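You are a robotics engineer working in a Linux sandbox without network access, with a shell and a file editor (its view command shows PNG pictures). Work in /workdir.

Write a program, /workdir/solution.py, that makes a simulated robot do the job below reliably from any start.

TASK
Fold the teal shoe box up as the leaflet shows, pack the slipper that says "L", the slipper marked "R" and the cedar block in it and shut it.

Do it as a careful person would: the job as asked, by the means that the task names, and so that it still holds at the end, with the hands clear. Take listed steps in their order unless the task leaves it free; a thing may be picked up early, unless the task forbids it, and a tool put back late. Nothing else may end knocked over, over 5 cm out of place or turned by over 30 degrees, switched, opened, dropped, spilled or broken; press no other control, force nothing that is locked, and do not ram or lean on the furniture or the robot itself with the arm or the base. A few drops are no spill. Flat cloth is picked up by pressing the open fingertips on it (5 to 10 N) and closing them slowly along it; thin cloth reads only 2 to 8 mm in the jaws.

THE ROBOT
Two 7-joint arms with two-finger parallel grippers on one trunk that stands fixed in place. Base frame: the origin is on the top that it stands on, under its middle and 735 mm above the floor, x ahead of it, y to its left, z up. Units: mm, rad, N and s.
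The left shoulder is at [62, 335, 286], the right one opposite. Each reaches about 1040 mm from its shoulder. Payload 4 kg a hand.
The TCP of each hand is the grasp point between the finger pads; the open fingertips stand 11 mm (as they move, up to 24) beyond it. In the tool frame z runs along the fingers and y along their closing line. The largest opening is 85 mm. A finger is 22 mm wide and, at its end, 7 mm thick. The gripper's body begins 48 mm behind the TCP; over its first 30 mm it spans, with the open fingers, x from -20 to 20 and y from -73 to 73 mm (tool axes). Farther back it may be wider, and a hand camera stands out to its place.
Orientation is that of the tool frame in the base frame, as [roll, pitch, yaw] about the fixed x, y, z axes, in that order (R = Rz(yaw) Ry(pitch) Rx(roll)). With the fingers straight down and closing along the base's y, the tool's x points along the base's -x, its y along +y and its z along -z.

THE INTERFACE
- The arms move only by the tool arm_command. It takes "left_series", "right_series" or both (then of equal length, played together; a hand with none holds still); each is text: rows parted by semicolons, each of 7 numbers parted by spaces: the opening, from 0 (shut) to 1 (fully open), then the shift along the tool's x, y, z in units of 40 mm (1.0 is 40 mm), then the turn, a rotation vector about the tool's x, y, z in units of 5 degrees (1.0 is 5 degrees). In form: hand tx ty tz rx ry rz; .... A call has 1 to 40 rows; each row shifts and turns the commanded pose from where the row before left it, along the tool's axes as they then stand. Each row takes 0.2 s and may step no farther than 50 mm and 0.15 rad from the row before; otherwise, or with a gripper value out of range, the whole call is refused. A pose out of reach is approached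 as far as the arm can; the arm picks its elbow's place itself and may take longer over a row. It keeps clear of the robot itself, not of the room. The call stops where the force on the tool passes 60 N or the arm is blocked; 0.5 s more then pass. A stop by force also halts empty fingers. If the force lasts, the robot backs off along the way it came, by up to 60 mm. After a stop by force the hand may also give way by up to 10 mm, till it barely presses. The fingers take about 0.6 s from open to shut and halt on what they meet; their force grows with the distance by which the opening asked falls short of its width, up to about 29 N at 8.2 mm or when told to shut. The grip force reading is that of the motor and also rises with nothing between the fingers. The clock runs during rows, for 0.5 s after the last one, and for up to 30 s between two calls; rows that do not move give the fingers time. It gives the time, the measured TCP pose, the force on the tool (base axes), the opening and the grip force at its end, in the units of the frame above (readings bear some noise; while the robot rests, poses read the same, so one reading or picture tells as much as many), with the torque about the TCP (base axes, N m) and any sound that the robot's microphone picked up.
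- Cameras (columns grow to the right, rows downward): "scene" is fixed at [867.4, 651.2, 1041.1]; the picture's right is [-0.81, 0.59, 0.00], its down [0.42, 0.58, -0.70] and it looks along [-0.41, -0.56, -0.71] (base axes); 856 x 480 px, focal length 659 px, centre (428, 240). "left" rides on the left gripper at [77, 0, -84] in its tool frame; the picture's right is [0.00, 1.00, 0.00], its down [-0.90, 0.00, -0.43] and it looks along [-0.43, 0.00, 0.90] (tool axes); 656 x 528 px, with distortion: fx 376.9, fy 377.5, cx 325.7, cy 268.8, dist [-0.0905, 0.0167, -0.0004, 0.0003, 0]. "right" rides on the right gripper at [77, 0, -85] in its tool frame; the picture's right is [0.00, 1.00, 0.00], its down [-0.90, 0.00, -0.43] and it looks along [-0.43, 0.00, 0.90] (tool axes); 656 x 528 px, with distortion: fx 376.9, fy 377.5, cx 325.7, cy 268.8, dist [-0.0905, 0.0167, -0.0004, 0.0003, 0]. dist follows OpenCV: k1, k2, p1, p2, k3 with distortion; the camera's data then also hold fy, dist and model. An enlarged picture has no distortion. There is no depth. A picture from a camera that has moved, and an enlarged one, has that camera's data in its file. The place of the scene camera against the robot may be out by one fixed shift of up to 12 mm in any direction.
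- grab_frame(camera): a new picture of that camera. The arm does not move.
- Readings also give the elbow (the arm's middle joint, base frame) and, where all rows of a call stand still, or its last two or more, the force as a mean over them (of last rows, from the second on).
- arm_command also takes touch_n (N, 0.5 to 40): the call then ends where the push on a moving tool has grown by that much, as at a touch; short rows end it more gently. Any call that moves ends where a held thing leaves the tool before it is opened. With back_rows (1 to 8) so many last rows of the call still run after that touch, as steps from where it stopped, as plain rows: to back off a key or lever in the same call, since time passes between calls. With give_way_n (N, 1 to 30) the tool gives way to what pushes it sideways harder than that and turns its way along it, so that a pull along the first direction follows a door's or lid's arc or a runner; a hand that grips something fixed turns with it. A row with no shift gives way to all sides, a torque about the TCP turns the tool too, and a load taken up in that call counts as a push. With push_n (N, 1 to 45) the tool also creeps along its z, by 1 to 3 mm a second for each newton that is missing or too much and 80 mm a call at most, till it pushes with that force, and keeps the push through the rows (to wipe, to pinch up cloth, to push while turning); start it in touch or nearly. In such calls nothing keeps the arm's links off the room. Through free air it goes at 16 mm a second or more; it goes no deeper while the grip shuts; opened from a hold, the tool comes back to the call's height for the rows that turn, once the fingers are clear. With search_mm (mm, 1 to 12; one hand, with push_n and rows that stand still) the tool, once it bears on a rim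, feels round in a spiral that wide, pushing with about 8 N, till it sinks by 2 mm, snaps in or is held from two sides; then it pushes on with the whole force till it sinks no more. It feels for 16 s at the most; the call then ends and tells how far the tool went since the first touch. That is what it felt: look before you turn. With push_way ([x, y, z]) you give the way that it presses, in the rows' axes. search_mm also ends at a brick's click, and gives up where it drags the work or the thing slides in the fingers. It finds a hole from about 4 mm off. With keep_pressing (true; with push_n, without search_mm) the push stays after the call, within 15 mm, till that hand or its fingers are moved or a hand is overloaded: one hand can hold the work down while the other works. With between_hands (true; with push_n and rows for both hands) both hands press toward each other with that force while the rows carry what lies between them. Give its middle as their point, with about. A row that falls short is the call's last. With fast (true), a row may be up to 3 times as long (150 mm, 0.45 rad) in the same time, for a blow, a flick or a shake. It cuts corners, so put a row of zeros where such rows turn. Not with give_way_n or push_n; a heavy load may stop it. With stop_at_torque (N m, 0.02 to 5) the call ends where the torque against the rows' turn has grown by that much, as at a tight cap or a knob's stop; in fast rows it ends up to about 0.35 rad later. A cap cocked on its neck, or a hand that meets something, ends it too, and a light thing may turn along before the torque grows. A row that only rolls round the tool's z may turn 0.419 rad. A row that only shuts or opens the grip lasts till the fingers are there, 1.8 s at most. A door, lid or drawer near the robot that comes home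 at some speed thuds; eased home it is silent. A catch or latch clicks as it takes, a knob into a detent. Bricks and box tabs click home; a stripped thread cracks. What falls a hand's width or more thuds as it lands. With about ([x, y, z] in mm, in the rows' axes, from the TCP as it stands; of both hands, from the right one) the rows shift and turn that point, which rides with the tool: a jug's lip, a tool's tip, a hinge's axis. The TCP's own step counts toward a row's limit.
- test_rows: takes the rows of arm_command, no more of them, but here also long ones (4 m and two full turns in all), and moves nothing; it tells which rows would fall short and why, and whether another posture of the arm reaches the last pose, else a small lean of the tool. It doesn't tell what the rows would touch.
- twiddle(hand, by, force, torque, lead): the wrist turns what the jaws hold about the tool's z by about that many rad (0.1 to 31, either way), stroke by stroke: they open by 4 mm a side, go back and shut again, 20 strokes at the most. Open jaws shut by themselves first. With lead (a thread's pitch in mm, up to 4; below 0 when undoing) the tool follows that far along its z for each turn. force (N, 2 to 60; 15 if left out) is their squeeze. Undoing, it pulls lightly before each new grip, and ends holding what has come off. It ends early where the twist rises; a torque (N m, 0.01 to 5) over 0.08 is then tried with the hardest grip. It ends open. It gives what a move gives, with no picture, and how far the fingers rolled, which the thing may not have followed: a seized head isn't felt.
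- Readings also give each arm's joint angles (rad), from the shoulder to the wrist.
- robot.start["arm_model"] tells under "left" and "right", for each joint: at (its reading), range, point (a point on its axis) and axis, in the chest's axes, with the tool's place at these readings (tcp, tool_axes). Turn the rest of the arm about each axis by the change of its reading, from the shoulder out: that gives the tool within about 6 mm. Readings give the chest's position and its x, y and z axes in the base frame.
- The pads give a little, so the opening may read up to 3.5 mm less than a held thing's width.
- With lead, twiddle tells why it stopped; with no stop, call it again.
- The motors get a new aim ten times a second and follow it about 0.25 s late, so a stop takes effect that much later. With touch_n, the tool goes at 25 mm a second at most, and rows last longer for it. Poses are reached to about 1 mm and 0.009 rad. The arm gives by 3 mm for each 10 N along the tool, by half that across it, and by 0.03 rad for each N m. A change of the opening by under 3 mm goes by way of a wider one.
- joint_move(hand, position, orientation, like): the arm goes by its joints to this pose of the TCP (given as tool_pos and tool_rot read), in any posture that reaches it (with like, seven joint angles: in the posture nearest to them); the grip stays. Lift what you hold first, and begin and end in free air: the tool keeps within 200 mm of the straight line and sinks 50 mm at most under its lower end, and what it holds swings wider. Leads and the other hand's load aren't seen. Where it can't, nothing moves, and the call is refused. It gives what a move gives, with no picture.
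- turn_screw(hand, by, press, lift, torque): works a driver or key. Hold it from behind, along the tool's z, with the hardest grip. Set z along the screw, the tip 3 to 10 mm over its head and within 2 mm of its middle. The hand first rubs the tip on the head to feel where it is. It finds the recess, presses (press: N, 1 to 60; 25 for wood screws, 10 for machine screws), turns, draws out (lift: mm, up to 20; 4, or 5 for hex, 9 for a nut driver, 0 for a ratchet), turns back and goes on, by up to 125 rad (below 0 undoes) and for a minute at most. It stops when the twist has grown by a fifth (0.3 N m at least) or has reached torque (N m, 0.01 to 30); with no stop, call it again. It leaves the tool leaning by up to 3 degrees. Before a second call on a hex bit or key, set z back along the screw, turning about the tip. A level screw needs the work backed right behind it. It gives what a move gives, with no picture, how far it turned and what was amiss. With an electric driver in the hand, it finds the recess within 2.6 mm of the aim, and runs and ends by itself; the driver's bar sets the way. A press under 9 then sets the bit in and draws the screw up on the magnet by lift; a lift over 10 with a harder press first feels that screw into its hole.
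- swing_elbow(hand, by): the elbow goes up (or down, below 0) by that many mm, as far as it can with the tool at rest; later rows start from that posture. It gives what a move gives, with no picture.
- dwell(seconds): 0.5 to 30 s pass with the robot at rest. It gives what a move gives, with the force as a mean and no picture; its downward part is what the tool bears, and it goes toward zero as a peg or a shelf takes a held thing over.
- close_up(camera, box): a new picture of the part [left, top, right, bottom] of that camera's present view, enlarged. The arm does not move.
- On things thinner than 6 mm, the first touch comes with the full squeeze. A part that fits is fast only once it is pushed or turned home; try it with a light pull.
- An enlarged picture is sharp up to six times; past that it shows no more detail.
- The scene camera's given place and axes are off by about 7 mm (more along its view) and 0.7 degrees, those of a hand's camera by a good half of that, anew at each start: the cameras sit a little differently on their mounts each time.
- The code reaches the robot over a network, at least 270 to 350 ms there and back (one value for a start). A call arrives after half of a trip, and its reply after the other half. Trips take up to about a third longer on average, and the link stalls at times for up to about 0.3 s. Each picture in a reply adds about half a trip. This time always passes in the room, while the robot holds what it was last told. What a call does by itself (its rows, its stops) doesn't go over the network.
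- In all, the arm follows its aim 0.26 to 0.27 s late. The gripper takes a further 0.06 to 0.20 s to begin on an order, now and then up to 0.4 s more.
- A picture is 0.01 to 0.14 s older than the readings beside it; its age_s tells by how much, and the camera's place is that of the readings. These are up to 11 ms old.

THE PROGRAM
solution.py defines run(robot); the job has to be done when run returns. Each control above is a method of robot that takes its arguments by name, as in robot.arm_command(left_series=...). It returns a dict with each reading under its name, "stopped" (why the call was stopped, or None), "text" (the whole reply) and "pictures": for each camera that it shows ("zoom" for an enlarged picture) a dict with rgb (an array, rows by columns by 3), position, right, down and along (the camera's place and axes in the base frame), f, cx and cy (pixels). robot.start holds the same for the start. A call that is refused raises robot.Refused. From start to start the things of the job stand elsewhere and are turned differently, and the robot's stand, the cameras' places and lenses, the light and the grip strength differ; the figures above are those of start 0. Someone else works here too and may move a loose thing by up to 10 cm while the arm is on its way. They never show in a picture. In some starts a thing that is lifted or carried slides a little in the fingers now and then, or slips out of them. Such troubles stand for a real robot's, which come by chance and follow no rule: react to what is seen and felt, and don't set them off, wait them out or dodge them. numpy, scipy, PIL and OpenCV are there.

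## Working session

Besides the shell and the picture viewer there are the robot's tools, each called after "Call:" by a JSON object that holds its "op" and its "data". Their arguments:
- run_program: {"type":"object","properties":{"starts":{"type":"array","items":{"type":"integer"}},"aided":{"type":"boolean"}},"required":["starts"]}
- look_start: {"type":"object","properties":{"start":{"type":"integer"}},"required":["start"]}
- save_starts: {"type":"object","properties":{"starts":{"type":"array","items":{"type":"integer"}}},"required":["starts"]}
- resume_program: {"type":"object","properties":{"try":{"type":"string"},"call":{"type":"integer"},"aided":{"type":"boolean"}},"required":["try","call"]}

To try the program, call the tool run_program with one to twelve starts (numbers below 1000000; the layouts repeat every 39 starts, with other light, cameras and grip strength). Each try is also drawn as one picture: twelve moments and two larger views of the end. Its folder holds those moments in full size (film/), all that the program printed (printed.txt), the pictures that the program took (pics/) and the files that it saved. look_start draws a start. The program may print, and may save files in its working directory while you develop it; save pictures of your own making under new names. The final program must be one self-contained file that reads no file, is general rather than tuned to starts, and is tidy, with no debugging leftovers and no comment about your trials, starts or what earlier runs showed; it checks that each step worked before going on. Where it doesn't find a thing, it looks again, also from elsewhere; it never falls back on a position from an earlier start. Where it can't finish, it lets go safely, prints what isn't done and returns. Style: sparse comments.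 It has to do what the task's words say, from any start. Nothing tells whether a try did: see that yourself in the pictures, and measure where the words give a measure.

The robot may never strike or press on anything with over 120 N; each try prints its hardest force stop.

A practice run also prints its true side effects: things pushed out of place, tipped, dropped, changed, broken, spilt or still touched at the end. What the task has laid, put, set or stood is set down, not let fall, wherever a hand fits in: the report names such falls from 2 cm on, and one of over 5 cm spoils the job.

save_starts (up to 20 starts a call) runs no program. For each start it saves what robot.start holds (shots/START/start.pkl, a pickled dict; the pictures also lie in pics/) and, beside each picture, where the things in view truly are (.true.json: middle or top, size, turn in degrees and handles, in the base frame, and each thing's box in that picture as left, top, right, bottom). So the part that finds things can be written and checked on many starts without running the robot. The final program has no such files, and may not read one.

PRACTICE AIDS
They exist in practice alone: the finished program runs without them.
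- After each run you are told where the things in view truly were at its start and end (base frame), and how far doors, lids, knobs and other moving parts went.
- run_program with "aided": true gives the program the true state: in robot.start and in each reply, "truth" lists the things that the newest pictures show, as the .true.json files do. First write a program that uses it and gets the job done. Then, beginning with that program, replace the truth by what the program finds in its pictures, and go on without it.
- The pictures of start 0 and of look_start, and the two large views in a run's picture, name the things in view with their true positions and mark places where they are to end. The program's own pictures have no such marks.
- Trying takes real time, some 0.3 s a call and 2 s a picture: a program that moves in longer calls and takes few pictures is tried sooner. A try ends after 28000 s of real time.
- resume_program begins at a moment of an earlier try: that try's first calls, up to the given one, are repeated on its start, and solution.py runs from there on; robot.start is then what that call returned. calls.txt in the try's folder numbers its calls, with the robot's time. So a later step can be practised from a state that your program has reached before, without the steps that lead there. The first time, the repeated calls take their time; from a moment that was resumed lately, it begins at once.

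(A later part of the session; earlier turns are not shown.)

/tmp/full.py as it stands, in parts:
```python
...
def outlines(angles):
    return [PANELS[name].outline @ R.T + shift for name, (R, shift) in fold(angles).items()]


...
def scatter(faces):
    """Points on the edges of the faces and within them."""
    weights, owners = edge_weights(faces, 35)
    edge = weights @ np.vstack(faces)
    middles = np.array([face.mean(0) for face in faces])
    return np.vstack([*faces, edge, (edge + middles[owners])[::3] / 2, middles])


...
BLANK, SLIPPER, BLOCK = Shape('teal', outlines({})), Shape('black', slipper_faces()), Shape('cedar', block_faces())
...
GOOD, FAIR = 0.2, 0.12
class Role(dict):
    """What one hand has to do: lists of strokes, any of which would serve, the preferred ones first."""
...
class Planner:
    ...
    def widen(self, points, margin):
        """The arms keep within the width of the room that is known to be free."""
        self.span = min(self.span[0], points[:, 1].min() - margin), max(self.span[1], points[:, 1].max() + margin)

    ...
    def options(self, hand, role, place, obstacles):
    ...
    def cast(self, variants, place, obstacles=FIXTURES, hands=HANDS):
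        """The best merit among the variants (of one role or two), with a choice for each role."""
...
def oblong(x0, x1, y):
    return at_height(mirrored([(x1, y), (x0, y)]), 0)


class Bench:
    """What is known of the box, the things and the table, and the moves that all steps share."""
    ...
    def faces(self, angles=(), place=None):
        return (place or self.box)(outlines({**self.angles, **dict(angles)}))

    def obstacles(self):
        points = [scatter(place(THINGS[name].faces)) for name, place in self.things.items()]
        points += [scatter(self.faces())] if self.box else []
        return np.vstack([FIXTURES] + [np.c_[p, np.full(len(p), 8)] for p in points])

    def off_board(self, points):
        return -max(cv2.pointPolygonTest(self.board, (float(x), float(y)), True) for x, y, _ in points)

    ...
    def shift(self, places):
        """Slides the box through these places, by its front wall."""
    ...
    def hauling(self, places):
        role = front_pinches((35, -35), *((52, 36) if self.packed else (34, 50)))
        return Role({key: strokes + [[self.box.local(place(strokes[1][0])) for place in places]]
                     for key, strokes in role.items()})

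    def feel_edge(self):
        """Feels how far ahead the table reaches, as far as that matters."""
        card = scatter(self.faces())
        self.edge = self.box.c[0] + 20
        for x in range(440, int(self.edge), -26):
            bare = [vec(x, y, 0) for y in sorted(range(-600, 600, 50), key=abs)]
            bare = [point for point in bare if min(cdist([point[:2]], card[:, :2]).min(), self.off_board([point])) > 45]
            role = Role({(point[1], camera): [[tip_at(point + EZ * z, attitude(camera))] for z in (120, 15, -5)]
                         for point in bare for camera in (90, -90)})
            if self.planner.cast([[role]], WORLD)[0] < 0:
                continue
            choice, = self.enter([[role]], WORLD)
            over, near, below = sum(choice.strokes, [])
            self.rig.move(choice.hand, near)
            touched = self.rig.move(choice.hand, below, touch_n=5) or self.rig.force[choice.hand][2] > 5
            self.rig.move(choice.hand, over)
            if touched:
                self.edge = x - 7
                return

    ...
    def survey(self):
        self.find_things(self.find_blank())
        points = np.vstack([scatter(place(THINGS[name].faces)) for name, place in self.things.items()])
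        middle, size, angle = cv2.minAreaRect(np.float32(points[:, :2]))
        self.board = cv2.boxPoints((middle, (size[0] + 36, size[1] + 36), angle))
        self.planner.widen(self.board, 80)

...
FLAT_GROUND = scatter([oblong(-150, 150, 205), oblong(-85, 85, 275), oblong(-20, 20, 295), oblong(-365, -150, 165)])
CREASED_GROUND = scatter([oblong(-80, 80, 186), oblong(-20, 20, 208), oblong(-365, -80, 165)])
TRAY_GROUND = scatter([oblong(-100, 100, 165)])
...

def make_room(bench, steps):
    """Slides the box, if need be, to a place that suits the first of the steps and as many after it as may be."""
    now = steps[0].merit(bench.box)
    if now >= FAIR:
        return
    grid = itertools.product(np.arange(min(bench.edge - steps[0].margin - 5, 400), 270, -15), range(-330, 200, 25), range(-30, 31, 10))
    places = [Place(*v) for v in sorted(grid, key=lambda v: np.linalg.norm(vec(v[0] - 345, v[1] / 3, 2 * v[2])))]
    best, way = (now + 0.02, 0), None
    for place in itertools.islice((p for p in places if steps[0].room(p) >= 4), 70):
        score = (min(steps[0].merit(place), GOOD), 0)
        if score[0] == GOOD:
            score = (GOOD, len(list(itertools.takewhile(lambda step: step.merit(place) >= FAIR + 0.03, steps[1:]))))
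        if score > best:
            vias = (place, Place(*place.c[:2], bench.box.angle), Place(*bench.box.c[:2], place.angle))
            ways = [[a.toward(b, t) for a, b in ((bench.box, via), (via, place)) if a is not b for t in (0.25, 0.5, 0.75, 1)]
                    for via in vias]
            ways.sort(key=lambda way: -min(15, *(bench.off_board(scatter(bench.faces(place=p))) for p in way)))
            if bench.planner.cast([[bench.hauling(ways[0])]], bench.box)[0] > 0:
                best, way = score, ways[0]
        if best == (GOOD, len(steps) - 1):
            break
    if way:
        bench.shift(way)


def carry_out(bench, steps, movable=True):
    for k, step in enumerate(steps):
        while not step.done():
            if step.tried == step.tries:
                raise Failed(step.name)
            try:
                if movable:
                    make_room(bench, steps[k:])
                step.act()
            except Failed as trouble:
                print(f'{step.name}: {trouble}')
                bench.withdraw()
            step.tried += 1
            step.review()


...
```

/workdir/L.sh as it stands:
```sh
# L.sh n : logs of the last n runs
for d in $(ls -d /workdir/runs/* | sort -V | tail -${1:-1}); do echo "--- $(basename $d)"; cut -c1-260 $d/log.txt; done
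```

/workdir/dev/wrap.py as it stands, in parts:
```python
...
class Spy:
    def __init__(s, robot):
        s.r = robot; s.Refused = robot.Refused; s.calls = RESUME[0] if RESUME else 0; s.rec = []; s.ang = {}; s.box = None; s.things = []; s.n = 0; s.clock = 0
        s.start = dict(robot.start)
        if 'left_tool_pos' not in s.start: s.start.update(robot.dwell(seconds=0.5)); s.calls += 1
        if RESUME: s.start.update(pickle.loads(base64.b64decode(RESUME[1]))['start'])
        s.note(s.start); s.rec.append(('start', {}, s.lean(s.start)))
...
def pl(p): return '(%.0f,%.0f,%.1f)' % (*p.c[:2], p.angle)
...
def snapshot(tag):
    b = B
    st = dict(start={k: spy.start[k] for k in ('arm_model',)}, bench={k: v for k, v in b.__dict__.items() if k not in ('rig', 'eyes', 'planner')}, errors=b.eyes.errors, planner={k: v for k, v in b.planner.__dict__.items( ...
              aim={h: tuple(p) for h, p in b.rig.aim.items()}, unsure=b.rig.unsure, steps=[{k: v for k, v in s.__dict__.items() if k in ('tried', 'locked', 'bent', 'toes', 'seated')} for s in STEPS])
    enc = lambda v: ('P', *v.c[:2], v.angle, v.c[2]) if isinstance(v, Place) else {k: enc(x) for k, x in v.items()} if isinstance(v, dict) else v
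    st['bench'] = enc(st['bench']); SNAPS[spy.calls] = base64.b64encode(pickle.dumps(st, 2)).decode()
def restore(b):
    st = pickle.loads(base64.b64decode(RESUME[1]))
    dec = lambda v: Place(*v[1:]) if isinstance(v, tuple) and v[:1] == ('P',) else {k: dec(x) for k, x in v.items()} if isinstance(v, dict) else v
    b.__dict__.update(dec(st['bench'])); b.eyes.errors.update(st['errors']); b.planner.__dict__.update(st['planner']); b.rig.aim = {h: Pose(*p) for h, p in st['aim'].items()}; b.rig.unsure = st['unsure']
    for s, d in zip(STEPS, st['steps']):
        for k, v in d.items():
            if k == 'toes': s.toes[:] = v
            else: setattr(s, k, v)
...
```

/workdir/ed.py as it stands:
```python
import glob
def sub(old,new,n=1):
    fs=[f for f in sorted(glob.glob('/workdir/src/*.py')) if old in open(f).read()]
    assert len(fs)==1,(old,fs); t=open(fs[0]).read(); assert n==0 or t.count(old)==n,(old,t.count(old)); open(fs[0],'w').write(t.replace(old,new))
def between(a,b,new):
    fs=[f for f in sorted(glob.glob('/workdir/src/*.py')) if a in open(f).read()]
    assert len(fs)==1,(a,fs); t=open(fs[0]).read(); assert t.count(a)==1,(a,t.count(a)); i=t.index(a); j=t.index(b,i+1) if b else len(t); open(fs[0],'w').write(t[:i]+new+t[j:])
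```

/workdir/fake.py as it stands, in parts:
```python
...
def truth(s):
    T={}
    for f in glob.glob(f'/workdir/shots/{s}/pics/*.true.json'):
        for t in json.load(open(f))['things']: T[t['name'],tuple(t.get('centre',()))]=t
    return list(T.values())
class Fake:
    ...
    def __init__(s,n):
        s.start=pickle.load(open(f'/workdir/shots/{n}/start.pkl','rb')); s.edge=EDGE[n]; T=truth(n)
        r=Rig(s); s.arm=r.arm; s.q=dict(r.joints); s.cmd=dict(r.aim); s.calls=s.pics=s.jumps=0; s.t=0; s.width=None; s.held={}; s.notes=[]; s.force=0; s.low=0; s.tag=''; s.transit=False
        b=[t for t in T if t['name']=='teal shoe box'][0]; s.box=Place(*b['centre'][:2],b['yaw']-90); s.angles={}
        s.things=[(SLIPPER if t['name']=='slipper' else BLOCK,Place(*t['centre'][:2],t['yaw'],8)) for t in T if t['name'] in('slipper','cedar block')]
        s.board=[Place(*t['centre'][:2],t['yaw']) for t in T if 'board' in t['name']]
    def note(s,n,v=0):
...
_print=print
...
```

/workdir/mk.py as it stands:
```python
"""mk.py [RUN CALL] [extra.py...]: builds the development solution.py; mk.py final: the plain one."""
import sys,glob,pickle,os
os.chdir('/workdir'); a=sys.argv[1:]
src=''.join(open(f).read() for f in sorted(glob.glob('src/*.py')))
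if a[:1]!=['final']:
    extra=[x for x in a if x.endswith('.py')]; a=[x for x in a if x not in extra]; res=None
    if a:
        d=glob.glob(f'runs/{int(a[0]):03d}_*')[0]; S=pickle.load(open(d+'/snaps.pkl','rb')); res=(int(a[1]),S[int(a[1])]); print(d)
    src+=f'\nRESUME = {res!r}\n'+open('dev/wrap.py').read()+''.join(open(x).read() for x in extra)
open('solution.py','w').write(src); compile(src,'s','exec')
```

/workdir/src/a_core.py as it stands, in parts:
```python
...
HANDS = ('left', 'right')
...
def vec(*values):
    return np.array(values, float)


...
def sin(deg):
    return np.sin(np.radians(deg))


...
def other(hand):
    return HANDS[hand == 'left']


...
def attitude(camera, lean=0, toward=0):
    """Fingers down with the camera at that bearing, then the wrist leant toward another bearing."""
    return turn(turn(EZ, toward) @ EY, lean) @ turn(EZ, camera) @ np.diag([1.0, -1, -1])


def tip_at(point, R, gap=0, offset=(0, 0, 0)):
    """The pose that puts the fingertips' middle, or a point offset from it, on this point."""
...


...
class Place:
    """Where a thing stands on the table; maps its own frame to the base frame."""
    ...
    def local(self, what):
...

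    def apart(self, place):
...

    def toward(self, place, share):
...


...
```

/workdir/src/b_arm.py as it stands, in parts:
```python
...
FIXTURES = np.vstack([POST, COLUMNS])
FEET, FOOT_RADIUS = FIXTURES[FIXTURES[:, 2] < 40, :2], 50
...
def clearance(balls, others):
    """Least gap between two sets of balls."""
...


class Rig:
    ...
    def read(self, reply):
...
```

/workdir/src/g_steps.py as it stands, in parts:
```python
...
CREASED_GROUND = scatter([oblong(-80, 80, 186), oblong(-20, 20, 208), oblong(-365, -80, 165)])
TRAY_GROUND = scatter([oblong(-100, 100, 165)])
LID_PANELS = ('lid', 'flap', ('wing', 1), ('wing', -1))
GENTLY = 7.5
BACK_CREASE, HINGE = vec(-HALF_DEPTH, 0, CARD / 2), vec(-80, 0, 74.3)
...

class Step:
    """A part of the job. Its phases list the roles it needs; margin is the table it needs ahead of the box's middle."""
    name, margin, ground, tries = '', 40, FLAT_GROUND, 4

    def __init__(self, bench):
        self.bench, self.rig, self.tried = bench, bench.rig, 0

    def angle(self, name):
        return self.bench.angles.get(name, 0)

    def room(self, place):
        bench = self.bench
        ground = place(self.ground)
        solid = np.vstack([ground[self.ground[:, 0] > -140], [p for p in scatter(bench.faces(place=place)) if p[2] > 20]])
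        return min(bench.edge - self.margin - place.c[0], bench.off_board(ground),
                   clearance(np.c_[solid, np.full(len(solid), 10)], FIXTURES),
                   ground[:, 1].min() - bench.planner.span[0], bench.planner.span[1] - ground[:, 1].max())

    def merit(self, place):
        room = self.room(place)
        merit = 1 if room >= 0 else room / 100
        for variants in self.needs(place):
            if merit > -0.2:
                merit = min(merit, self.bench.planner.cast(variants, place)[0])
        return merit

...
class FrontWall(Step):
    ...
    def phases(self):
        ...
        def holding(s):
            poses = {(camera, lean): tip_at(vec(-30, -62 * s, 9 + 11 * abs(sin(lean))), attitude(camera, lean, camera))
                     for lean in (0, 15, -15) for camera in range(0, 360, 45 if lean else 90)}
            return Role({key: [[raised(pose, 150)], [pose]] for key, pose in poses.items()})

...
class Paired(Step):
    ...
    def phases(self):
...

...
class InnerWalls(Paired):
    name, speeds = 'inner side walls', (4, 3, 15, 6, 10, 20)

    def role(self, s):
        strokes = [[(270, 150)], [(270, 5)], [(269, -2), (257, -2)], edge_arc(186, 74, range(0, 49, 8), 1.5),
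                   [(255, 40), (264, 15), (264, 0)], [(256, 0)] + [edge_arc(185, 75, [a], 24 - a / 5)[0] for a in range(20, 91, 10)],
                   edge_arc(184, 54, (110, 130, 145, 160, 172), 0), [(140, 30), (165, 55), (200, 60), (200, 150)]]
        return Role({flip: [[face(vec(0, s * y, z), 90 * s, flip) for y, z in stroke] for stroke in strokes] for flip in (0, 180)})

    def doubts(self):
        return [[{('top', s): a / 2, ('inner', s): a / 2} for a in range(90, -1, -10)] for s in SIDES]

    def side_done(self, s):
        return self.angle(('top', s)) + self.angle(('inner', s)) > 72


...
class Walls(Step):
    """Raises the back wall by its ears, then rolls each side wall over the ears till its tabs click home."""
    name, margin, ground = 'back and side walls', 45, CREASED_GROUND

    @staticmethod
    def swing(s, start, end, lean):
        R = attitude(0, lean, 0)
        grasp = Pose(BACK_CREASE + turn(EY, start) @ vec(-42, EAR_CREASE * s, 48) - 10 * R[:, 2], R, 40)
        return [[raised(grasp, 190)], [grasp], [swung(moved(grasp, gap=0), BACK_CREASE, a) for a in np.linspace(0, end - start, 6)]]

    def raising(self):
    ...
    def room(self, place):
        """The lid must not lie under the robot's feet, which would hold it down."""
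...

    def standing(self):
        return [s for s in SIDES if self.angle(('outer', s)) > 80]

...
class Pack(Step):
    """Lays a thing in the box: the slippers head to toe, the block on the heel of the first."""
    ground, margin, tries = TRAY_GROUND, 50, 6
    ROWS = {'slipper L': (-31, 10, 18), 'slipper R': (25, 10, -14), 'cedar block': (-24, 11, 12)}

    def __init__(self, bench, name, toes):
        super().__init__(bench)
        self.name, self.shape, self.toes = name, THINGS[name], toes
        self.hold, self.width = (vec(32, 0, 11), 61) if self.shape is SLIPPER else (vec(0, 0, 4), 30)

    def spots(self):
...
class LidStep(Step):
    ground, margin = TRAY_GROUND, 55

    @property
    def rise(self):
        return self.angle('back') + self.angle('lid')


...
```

```bash
cat /tmp/bash_jobs.1000/bc61b17ca18a/stdout
```

```text
0 (363,-275,8) ->(383,-155,0) bw0.15 ->(363,-205,10) tf0.18 ->(328,-205,10) sl0.15 ARMS@shutting the lid/travel,jump:-9 ARMS@shutting the lid/do:-14 ARMS@shutting the lid/grip:-17 ARMS@shutting the lid/travel:-7 j2 cpu55 y-652
1 (216,119,32) ->(343,-5,0) ->(368,95,-10) tf0.16 ->(343,20,0) j2 cpu24 y-435
2 (270,136,-6) ->(343,-5,0) ->(368,95,-9) {2 w+=8 w-=12} tf0.16 ->(343,20,0) j4 cpu25 y-434
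3 (355,-311,-1) fe0.17 ->(368,-105,10) {2 w+=11} ->(348,-80,0) sl0.14 j1 cpu31 y-692
4 (256,116,19) ->(343,-5,0) ->(368,95,-9) tf0.16 ->(343,-5,0) sl0.10 j2 cpu25 y-447
5 (336,134,29) ->(343,-5,0) ->(368,95,-10) {2 w-=10} tf0.16 ->(343,20,0) j3 cpu25 y-438
6 (340,126,1) ->(343,-4,0) ->(368,95,-10) sR0.19 tf0.16 ->(343,20,0) j3 cpu25 y-438
7 (371,-261,7) ->(383,-155,0) bw0.15 ->(333,-130,0) ARMS@cedar block/lower:-15 ARMS@cedar block/:-15 sl0.13 LIM@shutting the lid/do:0 j2 cpu47 y-639
8 (299,-83,-9) ->(358,-105,9) {2 w+=9} sR0.19 tf0.18 ->(343,-5,0) j3 cpu20 y-526
9 (295,-249,29) ->(343,-180,-10) iw0.15 ow0.18 ->(368,-105,10) {2 w+=11} tf0.16 ->(343,-80,0) sl0.09 j1 cpu27 y-556
10 (273,-207,-19) fw0.19 ->(343,-205,-10) iw0.16 ->(383,-155,0) bw0.16 ->(348,-105,0) ->(343,-180,9) sl0.11 j1 cpu62 y-609
11 (313,-247,-18) ->(388,-130,0) ->(368,-105,9) {2 w+=11} tf0.16 ->(343,-5,0) j1 cpu20 y-543
12 (318,-258,9) ->(368,-105,10) tf0.16 ->(313,-55,10) sl0.14 j2 cpu19 y-635
13 (281,-198,51) ->(358,-205,0) ->(383,-155,0) bw0.15 ->(363,-155,10) tf0.18 ->(343,-180,10) sl0.11 j4 cpu53 y-586
14 (280,-57,13) ->(373,-80,10) {2 w+=11} tf0.17 ->(343,-5,0) j1 cpu19 y-505
15 (305,-294,-13) ->(343,-230,-10) iw0.18 ->(383,-155,0) bw0.16 ->(363,-180,10) tf0.18 ->(328,-180,9) sl0.14 j1 cpu55 y-606
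16 (365,-222,20) ->(388,-205,-10) ->(383,-155,0) bw0.16 ->(348,-130,0) ->(343,-205,9) sl0.11 ARMS@shutting the lid/travel,jump:-4 j2 cpu61 y-581
17 (198,70,11) edge355 ->(310,-5,0) iw0.16 ->(300,-5,0) ->(295,-5,0) sl0.14 j4 cpu41 y-437
18 (227,-268,11) fw-0.61 [front wall: it is out of reach @g,act,stage,enter,g,enter] fw-0.61 [front wall: it is out of reach @g,act,stage,enter,g,enter] fw-0.61 [front wall: it is out of reach @g,act,stage,enter,g,enter] fw-0.61 [front wall: it is out of reach @g,act,stage,enter,g,enter] [Stopped at: front wall. Not done: front 
19 (294,-143,-5) [Stopped at: not all things to be packed are to be seen. Not  @g,survey,find_things] j1 cpu4 y0
20 (246,-138,19) ->(388,-130,0) ->(368,-105,9) {2 w+=8} tf0.16 ->(313,-55,10) sl0.14 j1 cpu22 y-526
21 (267,-248,31) ->(383,-155,0) bw0.16 ->(348,-105,0) ->(348,-105,0) sR0.11 refused@slipper R/travel,jump:0 ->(343,-180,10) sl0.11 j2 cpu66 y-601
22 (258,83,20) ->(343,-5,0) ->(368,95,-9) {2 w-=11} tf0.16 ->(343,20,0) sl0.14 j4 cpu24 y-433
23 (279,217,-3) ->(343,-5,0) ->(368,95,-9) tf0.16 ->(343,20,0) j4 cpu23 y-434
24 (286,60,-20) [Stopped at: not all things to be packed are to be seen. Not  @g,survey,find_things] j0 cpu4 y0
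25 (325,164,1) iw0.19 ->(368,95,-10) {2 w-=9} sR0.14 LIM@slipper R/:0 LIM@after slipper R/review,inspect,travel:0 LIM@after slipper R/review,inspect,travel,jump:0 tf0.16 ->(343,20,0) j4 cpu14 y-447
26 (326,125,-16) ->(368,95,-10) tf0.16 ->(343,20,0) j1 cpu13 y-434
27 (326,-142,-6) be0.18 iw0.13 ow0.14 ->(368,-105,9) {2 w+=11} sR0.16 tf0.16 ->(343,-5,0) j4 cpu14 y-574
28 (294,-246,-15) ->(343,-205,-10) iw0.16 ->(383,-155,0) bw0.16 ->(333,-80,0) sl0.14 j0 cpu54 y-581
29 (319,-151,10) ->(368,-105,10) tf0.16 ->(343,-30,0) sl0.19 j3 cpu20 y-543
30 (354,-176,28) ->(368,-105,10) tf0.16 ->(328,-80,10) sl0.11 j1 cpu19 y-544
31 (377,-202,-14) ->(383,-180,0) bw0.12 ->(348,-130,10) ->(343,-180,9) sl0.11 j2 cpu53 y-600
32 (300,171,1) ->(343,-5,0) ->(368,95,-10) tf0.16 ->(343,20,0) j4 cpu25 y-436
33 (270,160,14) ->(343,-5,0) ->(368,95,-9) tf0.16 ->(343,20,0) j2 cpu25 y-436
34 (331,-258,28) fe0.16 ->(383,-155,0) bw0.15 ->(363,-155,9) tf0.18 ->(343,-180,10) sl0.11 j3 cpu38 y-598
35 (329,-294,-21) be0.15 ->(373,-205,-10) ->(383,-155,0) bw0.15 ->(363,-130,0) ->(343,-205,10) sl0.11 ARMS@shutting the lid/travel,jump:-12 j3 cpu60 y-581
36 (154,124,-170) fw-0.80 [front wall: it is out of reach @g,act,stage,enter,g,enter] fw-0.81 [front wall: it is out of reach @g,act,stage,enter,g,enter] fw-0.81 [front wall: it is out of reach @g,act,stage,enter,g,enter] fw-0.81 [front wall: it is out of reach @g,act,stage,enter,g,enter] [Stopped at: front wall. Not done: front
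37 (321,-252,24) ->(368,-105,10) {2 w+=11} tf0.16 ->(328,-5,0) j1 cpu14 y-603
38 (231,126,-20) edge381 ->(336,-4,0) ->(326,-5,0) ->(321,-5,0) j3 cpu52 y-440
```

```bash
cd /workdir && cat > /tmp/e.py <<'EOF'
exec(open('/workdir/ed.py').read())
between("class Step:","    def __init__(self, bench):\n        self.bench, self.rig, self.tried",'''class Step:
    """A part of the job. Its phases list the roles it needs, ground is the room it takes, rests must be over the table."""
    name, rests, ground, tries = '', oblong(30, 30, 0), FLAT_GROUND, 4

''')
between("    def room(self, place):\n        bench = self.bench","    def merit(self, place):\n        room",'''    def room(self, place, card):
        bench, ground = self.bench, place(self.ground)
        solid = place(np.vstack([self.ground[self.ground[:, 0] > -140], card[card[:, 2] > 20]]))
        return min(bench.edge - place(self.rests)[:, 0].max(), bench.off_board(ground),
                   clearance(np.c_[solid, np.full(len(solid), 10)], FIXTURES),
                   ground[:, 1].min() - bench.planner.span[0], bench.planner.span[1] - ground[:, 1].max())

''')
sub("        room = self.room(place)\n","        room = self.room(place, self.bench.card())\n")
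between("    def room(self, place):\n        \"\"\"The lid","    def standing",'''    def room(self, place, card):
        """The lid must not lie under the robot's feet, which would hold it down."""
        return min(super().room(place, card), cdist(place(card)[:, :2], FEET).min() - FOOT_RADIUS)

''')
sub("LID_PANELS = ('lid', 'flap', ('wing', 1), ('wing', -1))\n","")
sub("name, margin, ground = 'back and side walls', 45, CREASED_GROUND","name, rests, ground = 'back and side walls', oblong(0, 0, 60), CREASED_GROUND")
sub("    name, speeds = 'inner side walls', (4, 3, 15, 6, 10, 20)","    name, rests, speeds = 'inner side walls', oblong(20, 20, 280), (4, 3, 15, 6, 10, 20)")
sub("    ground, margin, tries = TRAY_GROUND, 50, 6","    rests, ground, tries = oblong(42, 42, 0), scatter([oblong(-100, 100, 165)]), 6")
sub("    ground, margin = TRAY_GROUND, 55","    rests, ground = oblong(50, 50, 0), scatter([oblong(-90, 90, 125)])")
sub("TRAY_GROUND = scatter([oblong(-100, 100, 165)])\n","")
sub("""    def obstacles(self):""","""    def card(self):
        return scatter(outlines(self.angles))

    def obstacles(self):""")
sub("[scatter(self.faces())] if self.box","[self.box(self.card())] if self.box")
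sub("        card = scatter(self.faces())\n","        card = self.box(self.card())\n")
sub("        return -max(cv2.pointPolygonTest(self.board, (float(x), float(y)), True) for x, y, _ in points)","""        place, half = self.board
        return (np.abs(place.local(np.array(points))[:, :2]) - half).max(1).min()""")
sub("""        self.board = cv2.boxPoints((middle, (size[0] + 36, size[1] + 36), angle))
        self.planner.widen(self.board, 80)""","""        self.board = Place(*middle, angle), vec(*size) / 2 + 18
        self.planner.widen(points, 100)""")
between("def make_room(bench, steps):","def carry_out",'''def places_for(bench, step):
    """Places with room for the step, well spread, the handiest first."""
    def remoteness(values):
        x, y, angle = values
        return np.linalg.norm(vec(x - 345, y / 3, 2 * angle)) + 3 * max(0, x + 50 - bench.edge)

    card, given = bench.card(), []
    for values in sorted(itertools.product(range(280, 401, 10), range(-330, 200, 15), range(-30, 31, 5)), key=remoteness):
        place = Place(*values)
        if all(place.apart(earlier) > 24 for earlier in given) and step.room(place, card) >= 3:
            given.append(place)
            yield place


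def make_room(bench, steps):
    """Slides the box, if need be, to a place that suits the first of the steps and as many after it as may be."""
    now, card = steps[0].merit(bench.box), bench.card()
    if now >= FAIR:
        return
    best, way = (now + 0.03, 0), None
    for place in itertools.islice(places_for(bench, steps[0]), 60):
        score = (min(steps[0].merit(place), GOOD), 0)
        if score[0] == GOOD:
            score = (GOOD, len(list(itertools.takewhile(lambda step: step.merit(place) >= FAIR + 0.03, steps[1:]))))
        if score > best:
            vias = (place, Place(*place.c[:2], bench.box.angle), Place(*bench.box.c[:2], place.angle))
            ways = [[a.toward(b, t) for a, b in ((bench.box, via), (via, place)) if a is not b for t in (0.25, 0.5, 0.75, 1)]
                    for via in vias]
            ways.sort(key=lambda way: -min(15, *(bench.off_board(stop(card[card[:, 2] < 45])) for stop in way)))
            if bench.planner.cast([[bench.hauling(ways[0])]], bench.box)[0] > 0:
                best, way = score, ways[0]
        if best == (GOOD, len(steps) - 1):
            break
    if way:
        bench.shift(way)


''')
EOF
python3 /tmp/e.py; sed -i "s/    enc = lambda v: ('P', \*v.c\[:2\], v.angle, v.c\[2\]) if isinstance(v, Place) else/    enc = lambda v: ('P', *v.c[:2], v.angle, v.c[2]) if isinstance(v, Place) else tuple(map(enc, v)) if isinstance(v, tuple) else/; s/    dec = lambda v: Place(\*v\[1:\]) if isinstance(v, tuple) and v\[:1\] == ('P',) else/    dec = lambda v: (Place(*v[1:]) if isinstance(v[0], str) else tuple(map(dec, v))) if isinstance(v, tuple) else/" dev/wrap.py; cat off.py; cat > /tmp/t.py <<'EOF'
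exec(open('off.py').read())
import fake
for n in (19,24): _print(n,[(t['name'],t['centre']) for t in truth(n) if 'box' not in t['name']])
F=Fake(18); b=Bench(F); b.survey(); s=FrontWall(b)
for roles in s.phases[0]:
    for r in roles:
        for h in HANDS: _print(h,[(c.key,round(c.merit,2)) for c in b.planner.options(h,r,b.box,FIXTURES)][:3])
    for h in HANDS:
        A,B=b.planner.options(h,roles[0],b.box,FIXTURES),b.planner.options(other(h),roles[1],b.box,FIXTURES)
        _print(h,max([clearance(x.balls,y.balls) for x in A for y in B],default=0))
for n in range(39):
    T=truth(n); B=[t for t in T if 'board' in t['name']]; F=Fake(n)
    if B and len(F.things)==3:
        P=np.vstack([scatter(p(sh.faces)) for sh,p in F.things]); m,sz,a=cv2.minAreaRect(np.float32(P[:,:2])); t=B[0]; pl=Place(*t['centre'][:2],t['yaw'])
        C=pl(oblong(-t['size'][0]/2,t['size'][0]/2,t['size'][1]/2)); C2=pl(oblong(-t['size'][1]/2,t['size'][1]/2,t['size'][0]/2))
        _print(n,t['size'],min(((np.abs(Place(*m,a).local(c)[:,:2])-vec(*sz)/2).max() for c in (C,C2))).round(),end='; ')
EOF
python3 /tmp/t.py
```

```text
exec(open('/workdir/fake.py').read().split("if __name__")[0]); print=_print
def bench_at(n):
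    global F
    F=Fake(n); b=Bench(F); b.survey(); b.edge=433; return b
19 [('slipper', [245.0, 256.0, 25.0]), ('slipper', [335.0, 284.0, 25.0]), ('white work board', [276.0, 313.0, 4.0])]
24 [('slipper', [219.0, 488.0, 25.0]), ('slipper', [303.0, 528.0, 25.0]), ('white work board', [242.0, 548.0, 4.0])]
left [(0, np.float64(0.19)), (180, np.float64(0.16))]
right [(0, np.float64(0.1)), (180, np.float64(0.07))]
left [((45, 15), np.float64(0.28)), ((225, -15), np.float64(0.25)), ((270, -15), np.float64(0.25))]
right []
left 0
right -42.42882564327182
left [(0, np.float64(0.19)), (180, np.float64(0.16))]
right []
left [((0, 0), np.float64(0.29)), ((270, 0), np.float64(0.29)), ((180, 0), np.float64(0.29))]
right [((45, 15), np.float64(0.12)), ((0, 15), np.float64(0.08)), ((180, -15), np.float64(0.05))]
left -85.91573682712105
right 0
0 [180.0, 270.0, 8.0] 29.0; 1 [180.0, 270.0, 8.0] 28.0; 2 [180.0, 270.0, 8.0] 28.0; 3 [180.0, 270.0, 8.0] 28.0; 4 [180.0, 270.0, 8.0] 28.0; 6 [180.0, 270.0, 8.0] 28.0; 7 [180.0, 270.0, 8.0] 28.0; 8 [180.0, 270.0, 8.0] 28.0; 9 [180.0, 270.0, 8.0] 29.0; 10 [180.0, 270.0, 8.0] 27.0; 11 [180.0, 270.0, 8.0] 28.0; 12 [180.0, 270.0, 8.0] 29.0; 13 [180.0, 270.0, 8.0] 28.0; 15 [180.0, 270.0, 8.0] 29.0; 16 [180.0, 270.0, 8.0] 28.0; 17 [180.0, 270.0, 8.0] 28.0; 18 [180.0, 270.0, 8.0] 29.0; 20 [180.0, 270.0, 8.0] 28.0; 21 [180.0, 270.0, 8.0] 28.0; 22 [180.0, 270.0, 8.0] 28.0; 23 [180.0, 270.0, 8.0] 28.0; 25 [180.0, 270.0, 8.0] 28.0; 26 [180.0, 270.0, 8.0] 28.0; 27 [180.0, 270.0, 8.0] 29.0; 28 [180.0, 270.0, 8.0] 28.0; 29 [180.0, 270.0, 8.0] 28.0; 30 [180.0, 270.0, 8.0] 28.0; 31 [180.0, 270.0, 8.0] 29.0; 32 [180.0, 270.0, 8.0] 28.0; 33 [180.0, 270.0, 8.0] 28.0; 34 [180.0, 270.0, 8.0] 28.0; 35 [180.0, 270.0, 8.0] 30.0; 36 [180.0, 270.0, 8.0] 28.0; 37 [180.0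, 270.0, 8.0] 28.0; 38 [180.0, 270.0, 8.0] 28.0; 
```

```bash
cd /workdir && cat > /tmp/e.py <<'EOF'
exec(open('/workdir/ed.py').read())
sub("vec(*size) / 2 + 18","0.62 * vec(*size)")
between("            poses = {(camera, lean): tip_at(vec(-30, -62","            return Role({key: [[raised","""            poses = {(camera, lean): tip_at(vec(-30, -(62 + abs(lean)) * s, 9 + 11 * abs(sin(lean))), attitude(camera, lean, camera))
                     for lean in (0, 15, -15, 28, -28) for camera in range(0, 360, 45 if lean else 90)}
""")
EOF
python3 /tmp/e.py; python3 - <<'EOF'
t=open('/workdir/fake.py').read()
t=t.replace("        s.board=[","        if len(s.things)<3: s.things.append((BLOCK,Place(*(s.things[0][1].c[:2]+(5,150)),20,8)))\n        s.board=[")
open('/workdir/fake.py','w').write(t)
EOF
cat > F.sh <<'EOF'
cd /workdir; python3 fake.py "$@" | sed 's/err0.[0-9] //; s/ p[0-9]* j/ j/; s/ | c[0-9]*//; s/ [0-9]*s cpu/ cpu/; s/ [a-zA-Z]\{2\}0\.[23][0-9]//g; s/ [a-zA-Z]\{2\}0\.1[5-9]//g; s/ edge433//; s/ {[0-9] w[^}]*}//' | cut -c1-330
EOF
python3 mk.py; sh F.sh 18 17 38 0 10 21
```

```text
18 (227,-268,11) edge407 ->(350,-180,-4) ->(370,-105,9) ->(350,-60,5) ->(330,-135,14) ->(340,-30,0) j2 cpu54 y-685
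17 (198,70,11) edge355 ->(300,105,-5) {0 o-=6} bw-9.00 [back and side walls: it is out of reach @g,act,raise_back,stage,enter,g,enter] bw-9.00 [back and side walls: it is out of reach @g,act,raise_back,stage,enter,g,enter] bw-9.00 [back and side walls: it is out of reach @g,act,raise_back,stage,enter,g,enter] bw-9.00 [back and s
38 (231,126,-20) edge381 ->(330,0,0) ->(350,90,-10) ->(330,-15,10) ->(320,0,0) j2 cpu29 y-443
0 (363,-275,8) ->(400,-150,4) ->(350,-135,0) ->(320,-165,5) j1 cpu44 y-652
10 (273,-207,-19) ->(330,-210,4) ->(390,-135,4) ->(350,-90,-4) ->(350,-135,4) j1 cpu49 y-590
21 (267,-248,31) ->(400,-150,-15) LIM@back and side walls/roll,travel:0 LIM@back and side walls/roll,travel,jump:0 ->(370,-120,4) ->(340,-120,0) ->(350,-120,4) j2 cpu34 y-644
```

Call:
{"op": "run_program", "data": {"starts": [14,3], "aided": true}}

```text
start 14: the program ran to its end; ended at 937 s after 396 calls; force stops 0; side effects: none; picture: runs/046_start14/film.png
truly, at the start (base frame, mm): teal shoe box middle [280.0, -57.0, 2.0], turned 103.0 degrees; slipper middle [218.0, 381.0, 25.0], turned 21.0 degrees; teal shoe box inside top [276.0, -58.0, 3.0], turned 103.0 degrees; slipper middle [250.0, 293.0, 25.0], turned 18.0 degrees; cedar block middle [361.0, 383.0, 17.0], turned -66.0 degrees; teal shoe box right front ear middle [356.0, 103.0, 2.0], turned to -0.0 degrees (shut 90.0, open 0.0); teal shoe box front wall middle [388.0, -32.0, 2.0], turned to 0.0 degrees (shut 90.0, open 0.0); teal shoe box right outer wall middle [248.0, 84.0, 2.0], turned to 0.0 degrees (shut 90.0, open 0.0); teal shoe box right wall top middle [239.0, 123.0, 2.0], turned to 0.0 degrees (shut 90.0, open 0.0); teal shoe box right inner wall middle [230.0, 162.0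, 2.0], turned to 0.0 degrees (shut 90.0, open 0.0); teal shoe box left front ear middle [418.0, -168.0, 2.0], turned to -0.0 degrees (shut 90.0, open 0.0); teal shoe box right back ear middle [143.0, 54.0, 2.0], turned to 0.0 degrees (shut 90.0, open 0.0); teal shoe box back wall middle [172.0, -82.0, 2.0], turned to -0.0 degrees (shut 90.0, open 0.0); teal shoe box left outer wall middle [313.0, -198.0, 2.0], turned to 0.0 degrees (shut 90.0, open 0.0); teal shoe box left wall top middle [322.0, -237.0, 2.0], turned to 0.0 degrees (shut 90.0, open 0.0); teal shoe box left back ear middle [205.0, -217.0, 2.0], turned to 0.0 degrees (shut 90.0, open 0.0)
truly, at the end (base frame, mm): teal shoe box right wall top middle [339.0, 106.0, 75.0], turned to 76.5 degrees (shut 90.0, open 0.0); teal shoe box left wall top middle [338.0, -104.0, 75.0], turned to 78.1 degrees (shut 90.0, open 0.0); teal shoe box right lid wing middle [336.0, 99.0, 44.0], turned to 88.2 degrees (shut 90.0, open 0.0); teal shoe box left lid wing middle [335.0, -97.0, 44.0], turned to 88.3 degrees (shut 90.0, open 0.0); teal shoe box left front ear middle [378.0, -105.0, 37.0], turned to 89.6 degrees (shut 90.0, open 0.0); teal shoe box right front ear middle [379.0, 106.0, 37.0], turned to 89.7 degrees (shut 90.0, open 0.0); teal shoe box right inner wall middle [339.0, 103.0, 40.0], turned to 103.7 degrees (shut 90.0, open 0.0); teal shoe box left inner wall middle [338.0, -101.0, 40.0], turned to 102.1 degrees (shut 90.0, open 0.0); teal shoe box right outer wall middle [339.0, 109.0, 38.0], turned to 89.8 degrees (shut 90.0, open 0.0); teal shoe box left outer wall middle [338.0, -108.0, 38.0], turned to 89.8 degrees (shut 90.0, open 0.0); teal shoe box lid middle [335.0, 1.0, 72.0], turned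 to 93.2 degrees (shut 90.0, open 0.0); teal shoe box front wall middle [413.0, 0.0, 38.0], turned to 89.6 degrees (shut 90.0, open 0.0); teal shoe box tuck flap middle [408.0, 0.0, 37.0], turned to 86.3 degrees (shut 90.0, open 0.0); teal shoe box back wall middle [264.0, 1.0, 38.0], turned to 88.7 degrees (shut 90.0, open 0.0); white work board middle [276.0, 352.0, 4.0], turned -70.0 degrees
truly, parts that move: teal shoe box right front ear turns from 90 (shut) to 0 (open) degrees: -0 at the start, -78.8 to 167.8 on the way, 89.7 at the end; teal shoe box front wall turns from 90 (shut) to 0 (open) degrees: 0 at the start, 0 to 162.2 on the way, 89.6 at the end; teal shoe box right outer wall turns from 90 (shut) to 0 (open) degrees: 0 at the start, 0 to 90.4 on the way, 89.8 at the end; teal shoe box right wall top turns from 90 (shut) to 0 (open) degrees: 0 at the start, -90 to 85.7 on the way, 76.5 at the end; teal shoe box right inner wall turns from 90 (shut) to 0 (open) degrees: 0 at the start, 0 to 167.9 on the way, 103.7 at the end; teal shoe box left front ear turns from 90 (shut) to 0 (open) degrees: -0 at the start, -78.8 to 167.3 on the way, 89.6 at the end; teal shoe box right back ear turns from 90 (shut) to 0 (open) degrees: 0 at the start, 0 to 170.9 on the way, 89.6 at the end; teal shoe box back wall turns from 90 (shut) to 0 (open) degrees: -0 at the start, -0.4 to 91.8 on the way, 88.7 at the end
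back and side walls: the side wall did not fold over the ears
back and side walls: the side wall did not fold over the ears
back and side walls: the side wall did not fold over the ears
The box is folded, packed and shut.

start 3: the program ran to its end; ended at 719 s after 298 calls; force stops 0; side effects: none; picture: runs/046_start3/film.png
truly, at the start (base frame, mm): teal shoe box middle [355.0, -311.0, 2.0], turned 89.0 degrees; slipper middle [284.0, 202.0, 25.0], turned 93.0 degrees; teal shoe box inside top [351.0, -311.0, 3.0], turned 89.0 degrees; slipper middle [378.0, 205.0, 25.0], turned 90.0 degrees; cedar block middle [326.0, 338.0, 17.0], turned 6.0 degrees; teal shoe box right front ear middle [466.0, -174.0, 2.0], turned to -0.0 degrees (shut 90.0, open 0.0); teal shoe box right outer wall middle [357.0, -166.0, 2.0], turned to 0.0 degrees (shut 90.0, open 0.0); teal shoe box right wall top middle [358.0, -126.0, 2.0], turned to 0.0 degrees (shut 90.0, open 0.0); teal shoe box right inner wall middle [359.0, -87.0, 2.0], turned to 0.0 degrees (shut 90.0, open 0.0); white work board middle [329.0, 248.0, 4.0], turned 2.0 degrees; teal shoe box front wall middle [465.0, -313.0, 2.0], turned to 0.0 degrees (shut 90.0, open 0.0); teal shoe box right back ear middle [248.0, -170.0, 2.0], turned to 0.0 degrees (shut 90.0, open 0.0); teal shoe box back wall middle [244.0, -309.0, 2.0], turned to -0.0 degrees (shut 90.0, open 0.0); teal shoe box left front ear middle [462.0, -451.0, 2.0], turned to -0.0 degrees (shut 90.0, open 0.0); teal shoe box right lid wing middle [136.0, -182.0, 2.0], turned to 0.0 degrees (shut 90.0, open 0.0); teal shoe box left outer wall middle [352.0, -456.0, 2.0], turned to 0.0 degrees (shut 90.0, open 0.0)
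truly, at the end (base frame, mm): teal shoe box right wall top middle [338.0, 61.0, 74.0], turned to 94.7 degrees (shut 90.0, open 0.0); teal shoe box left wall top middle [339.0, -149.0, 74.0], turned to 94.7 degrees (shut 90.0, open 0.0); teal shoe box right lid wing middle [334.0, 53.0, 44.0], turned to 89.1 degrees (shut 90.0, open 0.0); teal shoe box left lid wing middle [335.0, -142.0, 44.0], turned to 89.0 degrees (shut 90.0, open 0.0); teal shoe box right front ear middle [378.0, 61.0, 37.0], turned to 89.6 degrees (shut 90.0, open 0.0); teal shoe box right outer wall middle [338.0, 64.0, 38.0], turned to 89.6 degrees (shut 90.0, open 0.0); teal shoe box left front ear middle [379.0, -149.0, 37.0], turned to 89.6 degrees (shut 90.0, open 0.0); teal shoe box right inner wall middle [338.0, 57.0, 38.0], turned to 84.8 degrees (shut 90.0, open 0.0); teal shoe box left outer wall middle [339.0, -153.0, 38.0], turned to 89.6 degrees (shut 90.0, open 0.0); teal shoe box left inner wall middle [339.0, -146.0, 38.0], turned to 84.8 degrees (shut 90.0, open 0.0); teal shoe box lid middle [334.0, -44.0, 72.0], turned to 94.1 degrees (shut 90.0, open 0.0); teal shoe box front wall middle [413.0, -44.0, 38.0], turned to 89.6 degrees (shut 90.0, open 0.0); teal shoe box tuck flap middle [408.0, -44.0, 37.0], turned to 85.3 degrees (shut 90.0, open 0.0); white work board middle [329.0, 248.0, 4.0], turned 2.0 degrees; teal shoe box back wall middle [263.0, -45.0, 38.0], turned to 87.7 degrees (shut 90.0, open 0.0)
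truly, parts that move: teal shoe box right front ear turns from 90 (shut) to 0 (open) degrees: -0 at the start, -78.8 to 167.5 on the way, 89.6 at the end; teal shoe box right outer wall turns from 90 (shut) to 0 (open) degrees: 0 at the start, 0 to 90.3 on the way, 89.6 at the end; teal shoe box right wall top turns from 90 (shut) to 0 (open) degrees: 0 at the start, 0 to 154.2 on the way, 94.7 at the end; teal shoe box right inner wall turns from 90 (shut) to 0 (open) degrees: 0 at the start, 0 to 109.6 on the way, 84.8 at the end; teal shoe box front wall turns from 90 (shut) to 0 (open) degrees: 0 at the start, 0 to 162.3 on the way, 89.6 at the end; teal shoe box right back ear turns from 90 (shut) to 0 (open) degrees: 0 at the start, 0 to 170.6 on the way, 89.6 at the end; teal shoe box back wall turns from 90 (shut) to 0 (open) degrees: -0 at the start, -0.3 to 91.8 on the way, 87.7 at the end; teal shoe box left front ear turns from 90 (shut) to 0 (open) degrees: -0 at the start, -78.8 to 167.3 on the way, 89.6 at the end
The box is folded, packed and shut.
```

```bash
cd /workdir && sh L.sh 2
```

```text
--- 046_start3
#12 calibrated s0.98 [ 0.2  0.8 -2.9 -0.2 -0.1  0.2] [ 2.6 -6.2 -0.3 -0.   0.1 -0.2]
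#14 things L(284,201,91.1) e(1,-0,2) R(377,204,92.0) e(1,-1,-2) k(324,337,-176.6) e(-2,-1,-177)
#14 survey (354,-312,-1.0) err(-1.1,-0.7,-0.0)
#14 38s FRONT WALL 
#35   look s0.99 (330,-326,-14.7) err(-0.6,-1.6,0.3) front=78/78 fe+=-6/-5 fe-=-4/-5
#35 91s FRONT WALL 1
#50   look s0.99 (330,-328,-14.9) err(-1.3,-1.4,0.1) front=91/92 fe+=-41/-40 fe-=-40/-40
#54 edge 433
#54 138s BACK EARS 
#68   look s0.99 (330,-328,-14.2) err(-0.4,-1.5,-0.2) be+=88/88 be-=87/88
#68 SHIFT to (340,-210,0.0)
#80   look s0.99 (340,-208,-0.2) err(-0.4,-0.7,-0.2) front=90/90
#80 206s FRONT EARS 
#95   look s1.00 (338,-208,-0.4) err(-0.7,-0.6,-0.4) front=92/92 fe+=87/87
#95 237s FRONT EARS 
#110   look s1.00 (337,-209,-0.3) err(-0.8,-1.1,-0.3) fe-=87/87
#110 268s INNER SIDE WALLS 
#124   look s0.95 (335,-211,-0.4) err(-1.3,-1.6,-0.4) front=89/89 t+=48/80 i+=45/11 t-=46/82 i-=44/6
#124 302s OUTER SIDE WALLS 
#137   look s0.90 (334,-211,-0.7) err(-1.3,-1.4,0.3) o+=18/17 t+=40/69 i+=40/9 o-=13/11 t-=41/75
#137 SHIFT to (380,-120,10.0)
#148   look s0.91 (378,-120,10.0) err(-1.1,-0.9,-0.0)
#148 349s BACK AND SIDE WALLS 
#175 >> act,roll,do stopped in row 8 (right hand): the held thing left the tool; the commanded pose is now the measured one
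#177 >> act,seat heard: click, click
#191 >> act,seat heard: click, click
#199   look s0.91 (375,-121,10.0) err(-5.0,-1.1,0.0) back=87/86 fe+=90/90 be+=90/90 o+=88/90 t+=90/95 i+=90/85 fe-=90/90 be-=90/90 o-=88/90 t-=90/94 i-=90/85
#199 482s SLIPPER L 
#213   look s0.91 (379,-120,10.0) err(-1.3,-1.0,0.0)
#213 520s SLIPPER R 
#227   look s0.90 (379,-120,10.0) err(-1.0,-1.2,0.0)
#227 559s CEDAR BLOCK 
#240   look s0.89 (382,-120,11.0) err(-0.3,-0.8,0.0) back=83/86
#240 589s TUCK FLAP 
#260   look s0.87 (383,-121,10.8) err(-1.0,-1.5,-0.2) lid=4/2 flap=39/34
#260 SHIFT to (340,-45,-0.0)
#271   look s0.82 (339,-44,0.2) err(-0.6,-1.2,0.2)
#271 647s SHUTTING THE LID 
#298   look s0.79 (338,-45,0.2) err(0.2,-1.1,0.2) back=86/88 lid=93/94 flap=88/85 w+=90/89 w-=90/89
#298 PRINT The box is folded, packed and shut. 
#298 end 717s cpu 20
--- 046_start14
#14 calibrated s0.99 [-1.5  2.1  0.2  0.1 -0.   0. ] [ 4.4 -4.1 -3.7  0.8 -0.1 -0.1]
#16 things L(219,380,19.0) e(-1,1,2) R(251,293,20.5) e(-1,0,-2) k(360,383,-65.7) e(0,1,-0)
#16 survey (281,-58,12.9) err(1.0,-0.8,-0.1)
#16 46s FRONT WALL 
#37   look s0.94 (259,-77,-0.9) err(1.2,-1.0,0.1) front=77/77 fe+=8/-2 fe-=-2/-2
#37 102s FRONT WALL 1
#53   look s0.98 (259,-77,-1.0) err(1.1,-0.8,-0.0) front=91/91 fe+=-40/-40 fe-=-41/-40
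#57 edge 433
#57 SHIFT to (340,-45,-0.0)
#69   look s0.98 (341,-45,0.0) err(0.4,-1.1,0.0) front=89/89
#69 180s BACK EARS 
#82   look s0.99 (342,-46,0.2) err(0.8,-0.9,0.2) be+=88/88 be-=88/88
#82 210s FRONT EARS 
#97   look s0.99 (341,-46,0.2) err(0.3,-0.5,0.2) front=92/91 fe+=87/88
#97 241s FRONT EARS 
#112   look s0.99 (341,-47,0.2) err(1.0,-1.6,0.2) fe-=87/87
#112 272s INNER SIDE WALLS 
#126   look s0.97 (342,-49,0.1) err(0.7,-1.8,0.1) t+=47/8 i+=46/81 t-=46/9 i-=47/80
#126 306s OUTER SIDE WALLS 
#139   look s0.91 (341,-46,0.2) err(0.5,-1.1,0.2) o+=9/15 t+=42/7 i+=43/75 o-=10/14 t-=41/8 i-=42/72
#139 332s OUTER SIDE WALLS 1
#152   look s0.93 (341,-48,-0.0) err(-0.2,0.4,-0.0) o+=12/20 t+=37/6 i+=39/66 o-=17/15 i-=38/69
#152 SHIFT to (350,-60,15.0)
#163   look s0.91 (350,-61,14.9) err(-0.1,-0.9,-0.1)
#163 377s BACK AND SIDE WALLS 
#213 PRINT back and side walls: the side wall did not fold over the ears @act:1350,roll:1383
#217 >> withdraw,grip heard: click, click
#223   look s0.89 (360,-59,14.1) err(0.5,-2.2,0.1) front=88/89 back=82/84 flap=5/0 o+=38/45 t+=32/-43 i+=32/99 w+=10/0 fe-=90/90 be-=90/90 o-=89/90 t-=90/79 i-=90/100
#223 526s BACK AND SIDE WALLS 1
#229 >> act,seat stopped in row 10 (right hand): the held thing left the tool; the commanded pose is now the measured one
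#238 PRINT back and side walls: the side wall did not fold over the ears @act:1350,roll:1383
#248   look s0.88 (357,-58,14.8) err(-0.0,-1.2,-0.2) o+=38/74 t+=38/-33 i+=36/99 w+=0/0 t-=90/85 i-=90/95
#248 585s BACK AND SIDE WALLS 2
#262 PRINT back and side walls: the side wall did not fold over the ears @act:1350,roll:1383
#272   look s0.91 (357,-57,15.7) err(0.3,-1.6,-0.3) o+=41/80 t+=39/-31
#272 642s BACK AND SIDE WALLS 3
#287 >> act,seat stopped in row 6 (left hand): the held thing left the tool; the commanded pose is now the measured one
#289 >> act,seat stopped in row 11 (left hand): the held thing left the tool; the commanded pose is now the measured one
#290 >> act,seat heard: click, click
#298   look s0.95 (356,-58,16.3) err(0.2,-1.2,0.3) fe+=90/90 be+=90/90 o+=89/90 t+=90/84 i+=90/95
#298 707s SLIPPER L 
#311   look s0.96 (356,-58,16.2) err(0.4,-1.4,0.2)
#311 737s SLIPPER R 
#326   look s0.91 (356,-58,16.2) err(0.6,-1.4,0.2)
#326 776s CEDAR BLOCK 
#341   look s0.94 (357,-58,16.4) err(0.6,-1.2,-0.6)
#341 811s TUCK FLAP 
#358   look s0.90 (357,-58,16.0) err(0.9,-1.3,-0.0) back=84/86 lid=4/1 flap=32/33 t-=90/83 i-=90/97
#358 SHIFT to (340,0,-0.0)
#369   look s0.83 (340,1,-0.1) err(0.2,-1.0,-0.1)
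#369 864s SHUTTING THE LID 
#396   look s0.80 (339,-0,-0.4) err(1.3,-1.0,-0.4) back=87/89 lid=93/93 flap=88/86 t+=90/76 i+=90/104 w+=90/88 t-=90/78 i-=90/102 w-=90/88
#396 PRINT The box is folded, packed and shut. 
#396 end 936s cpu 26
```

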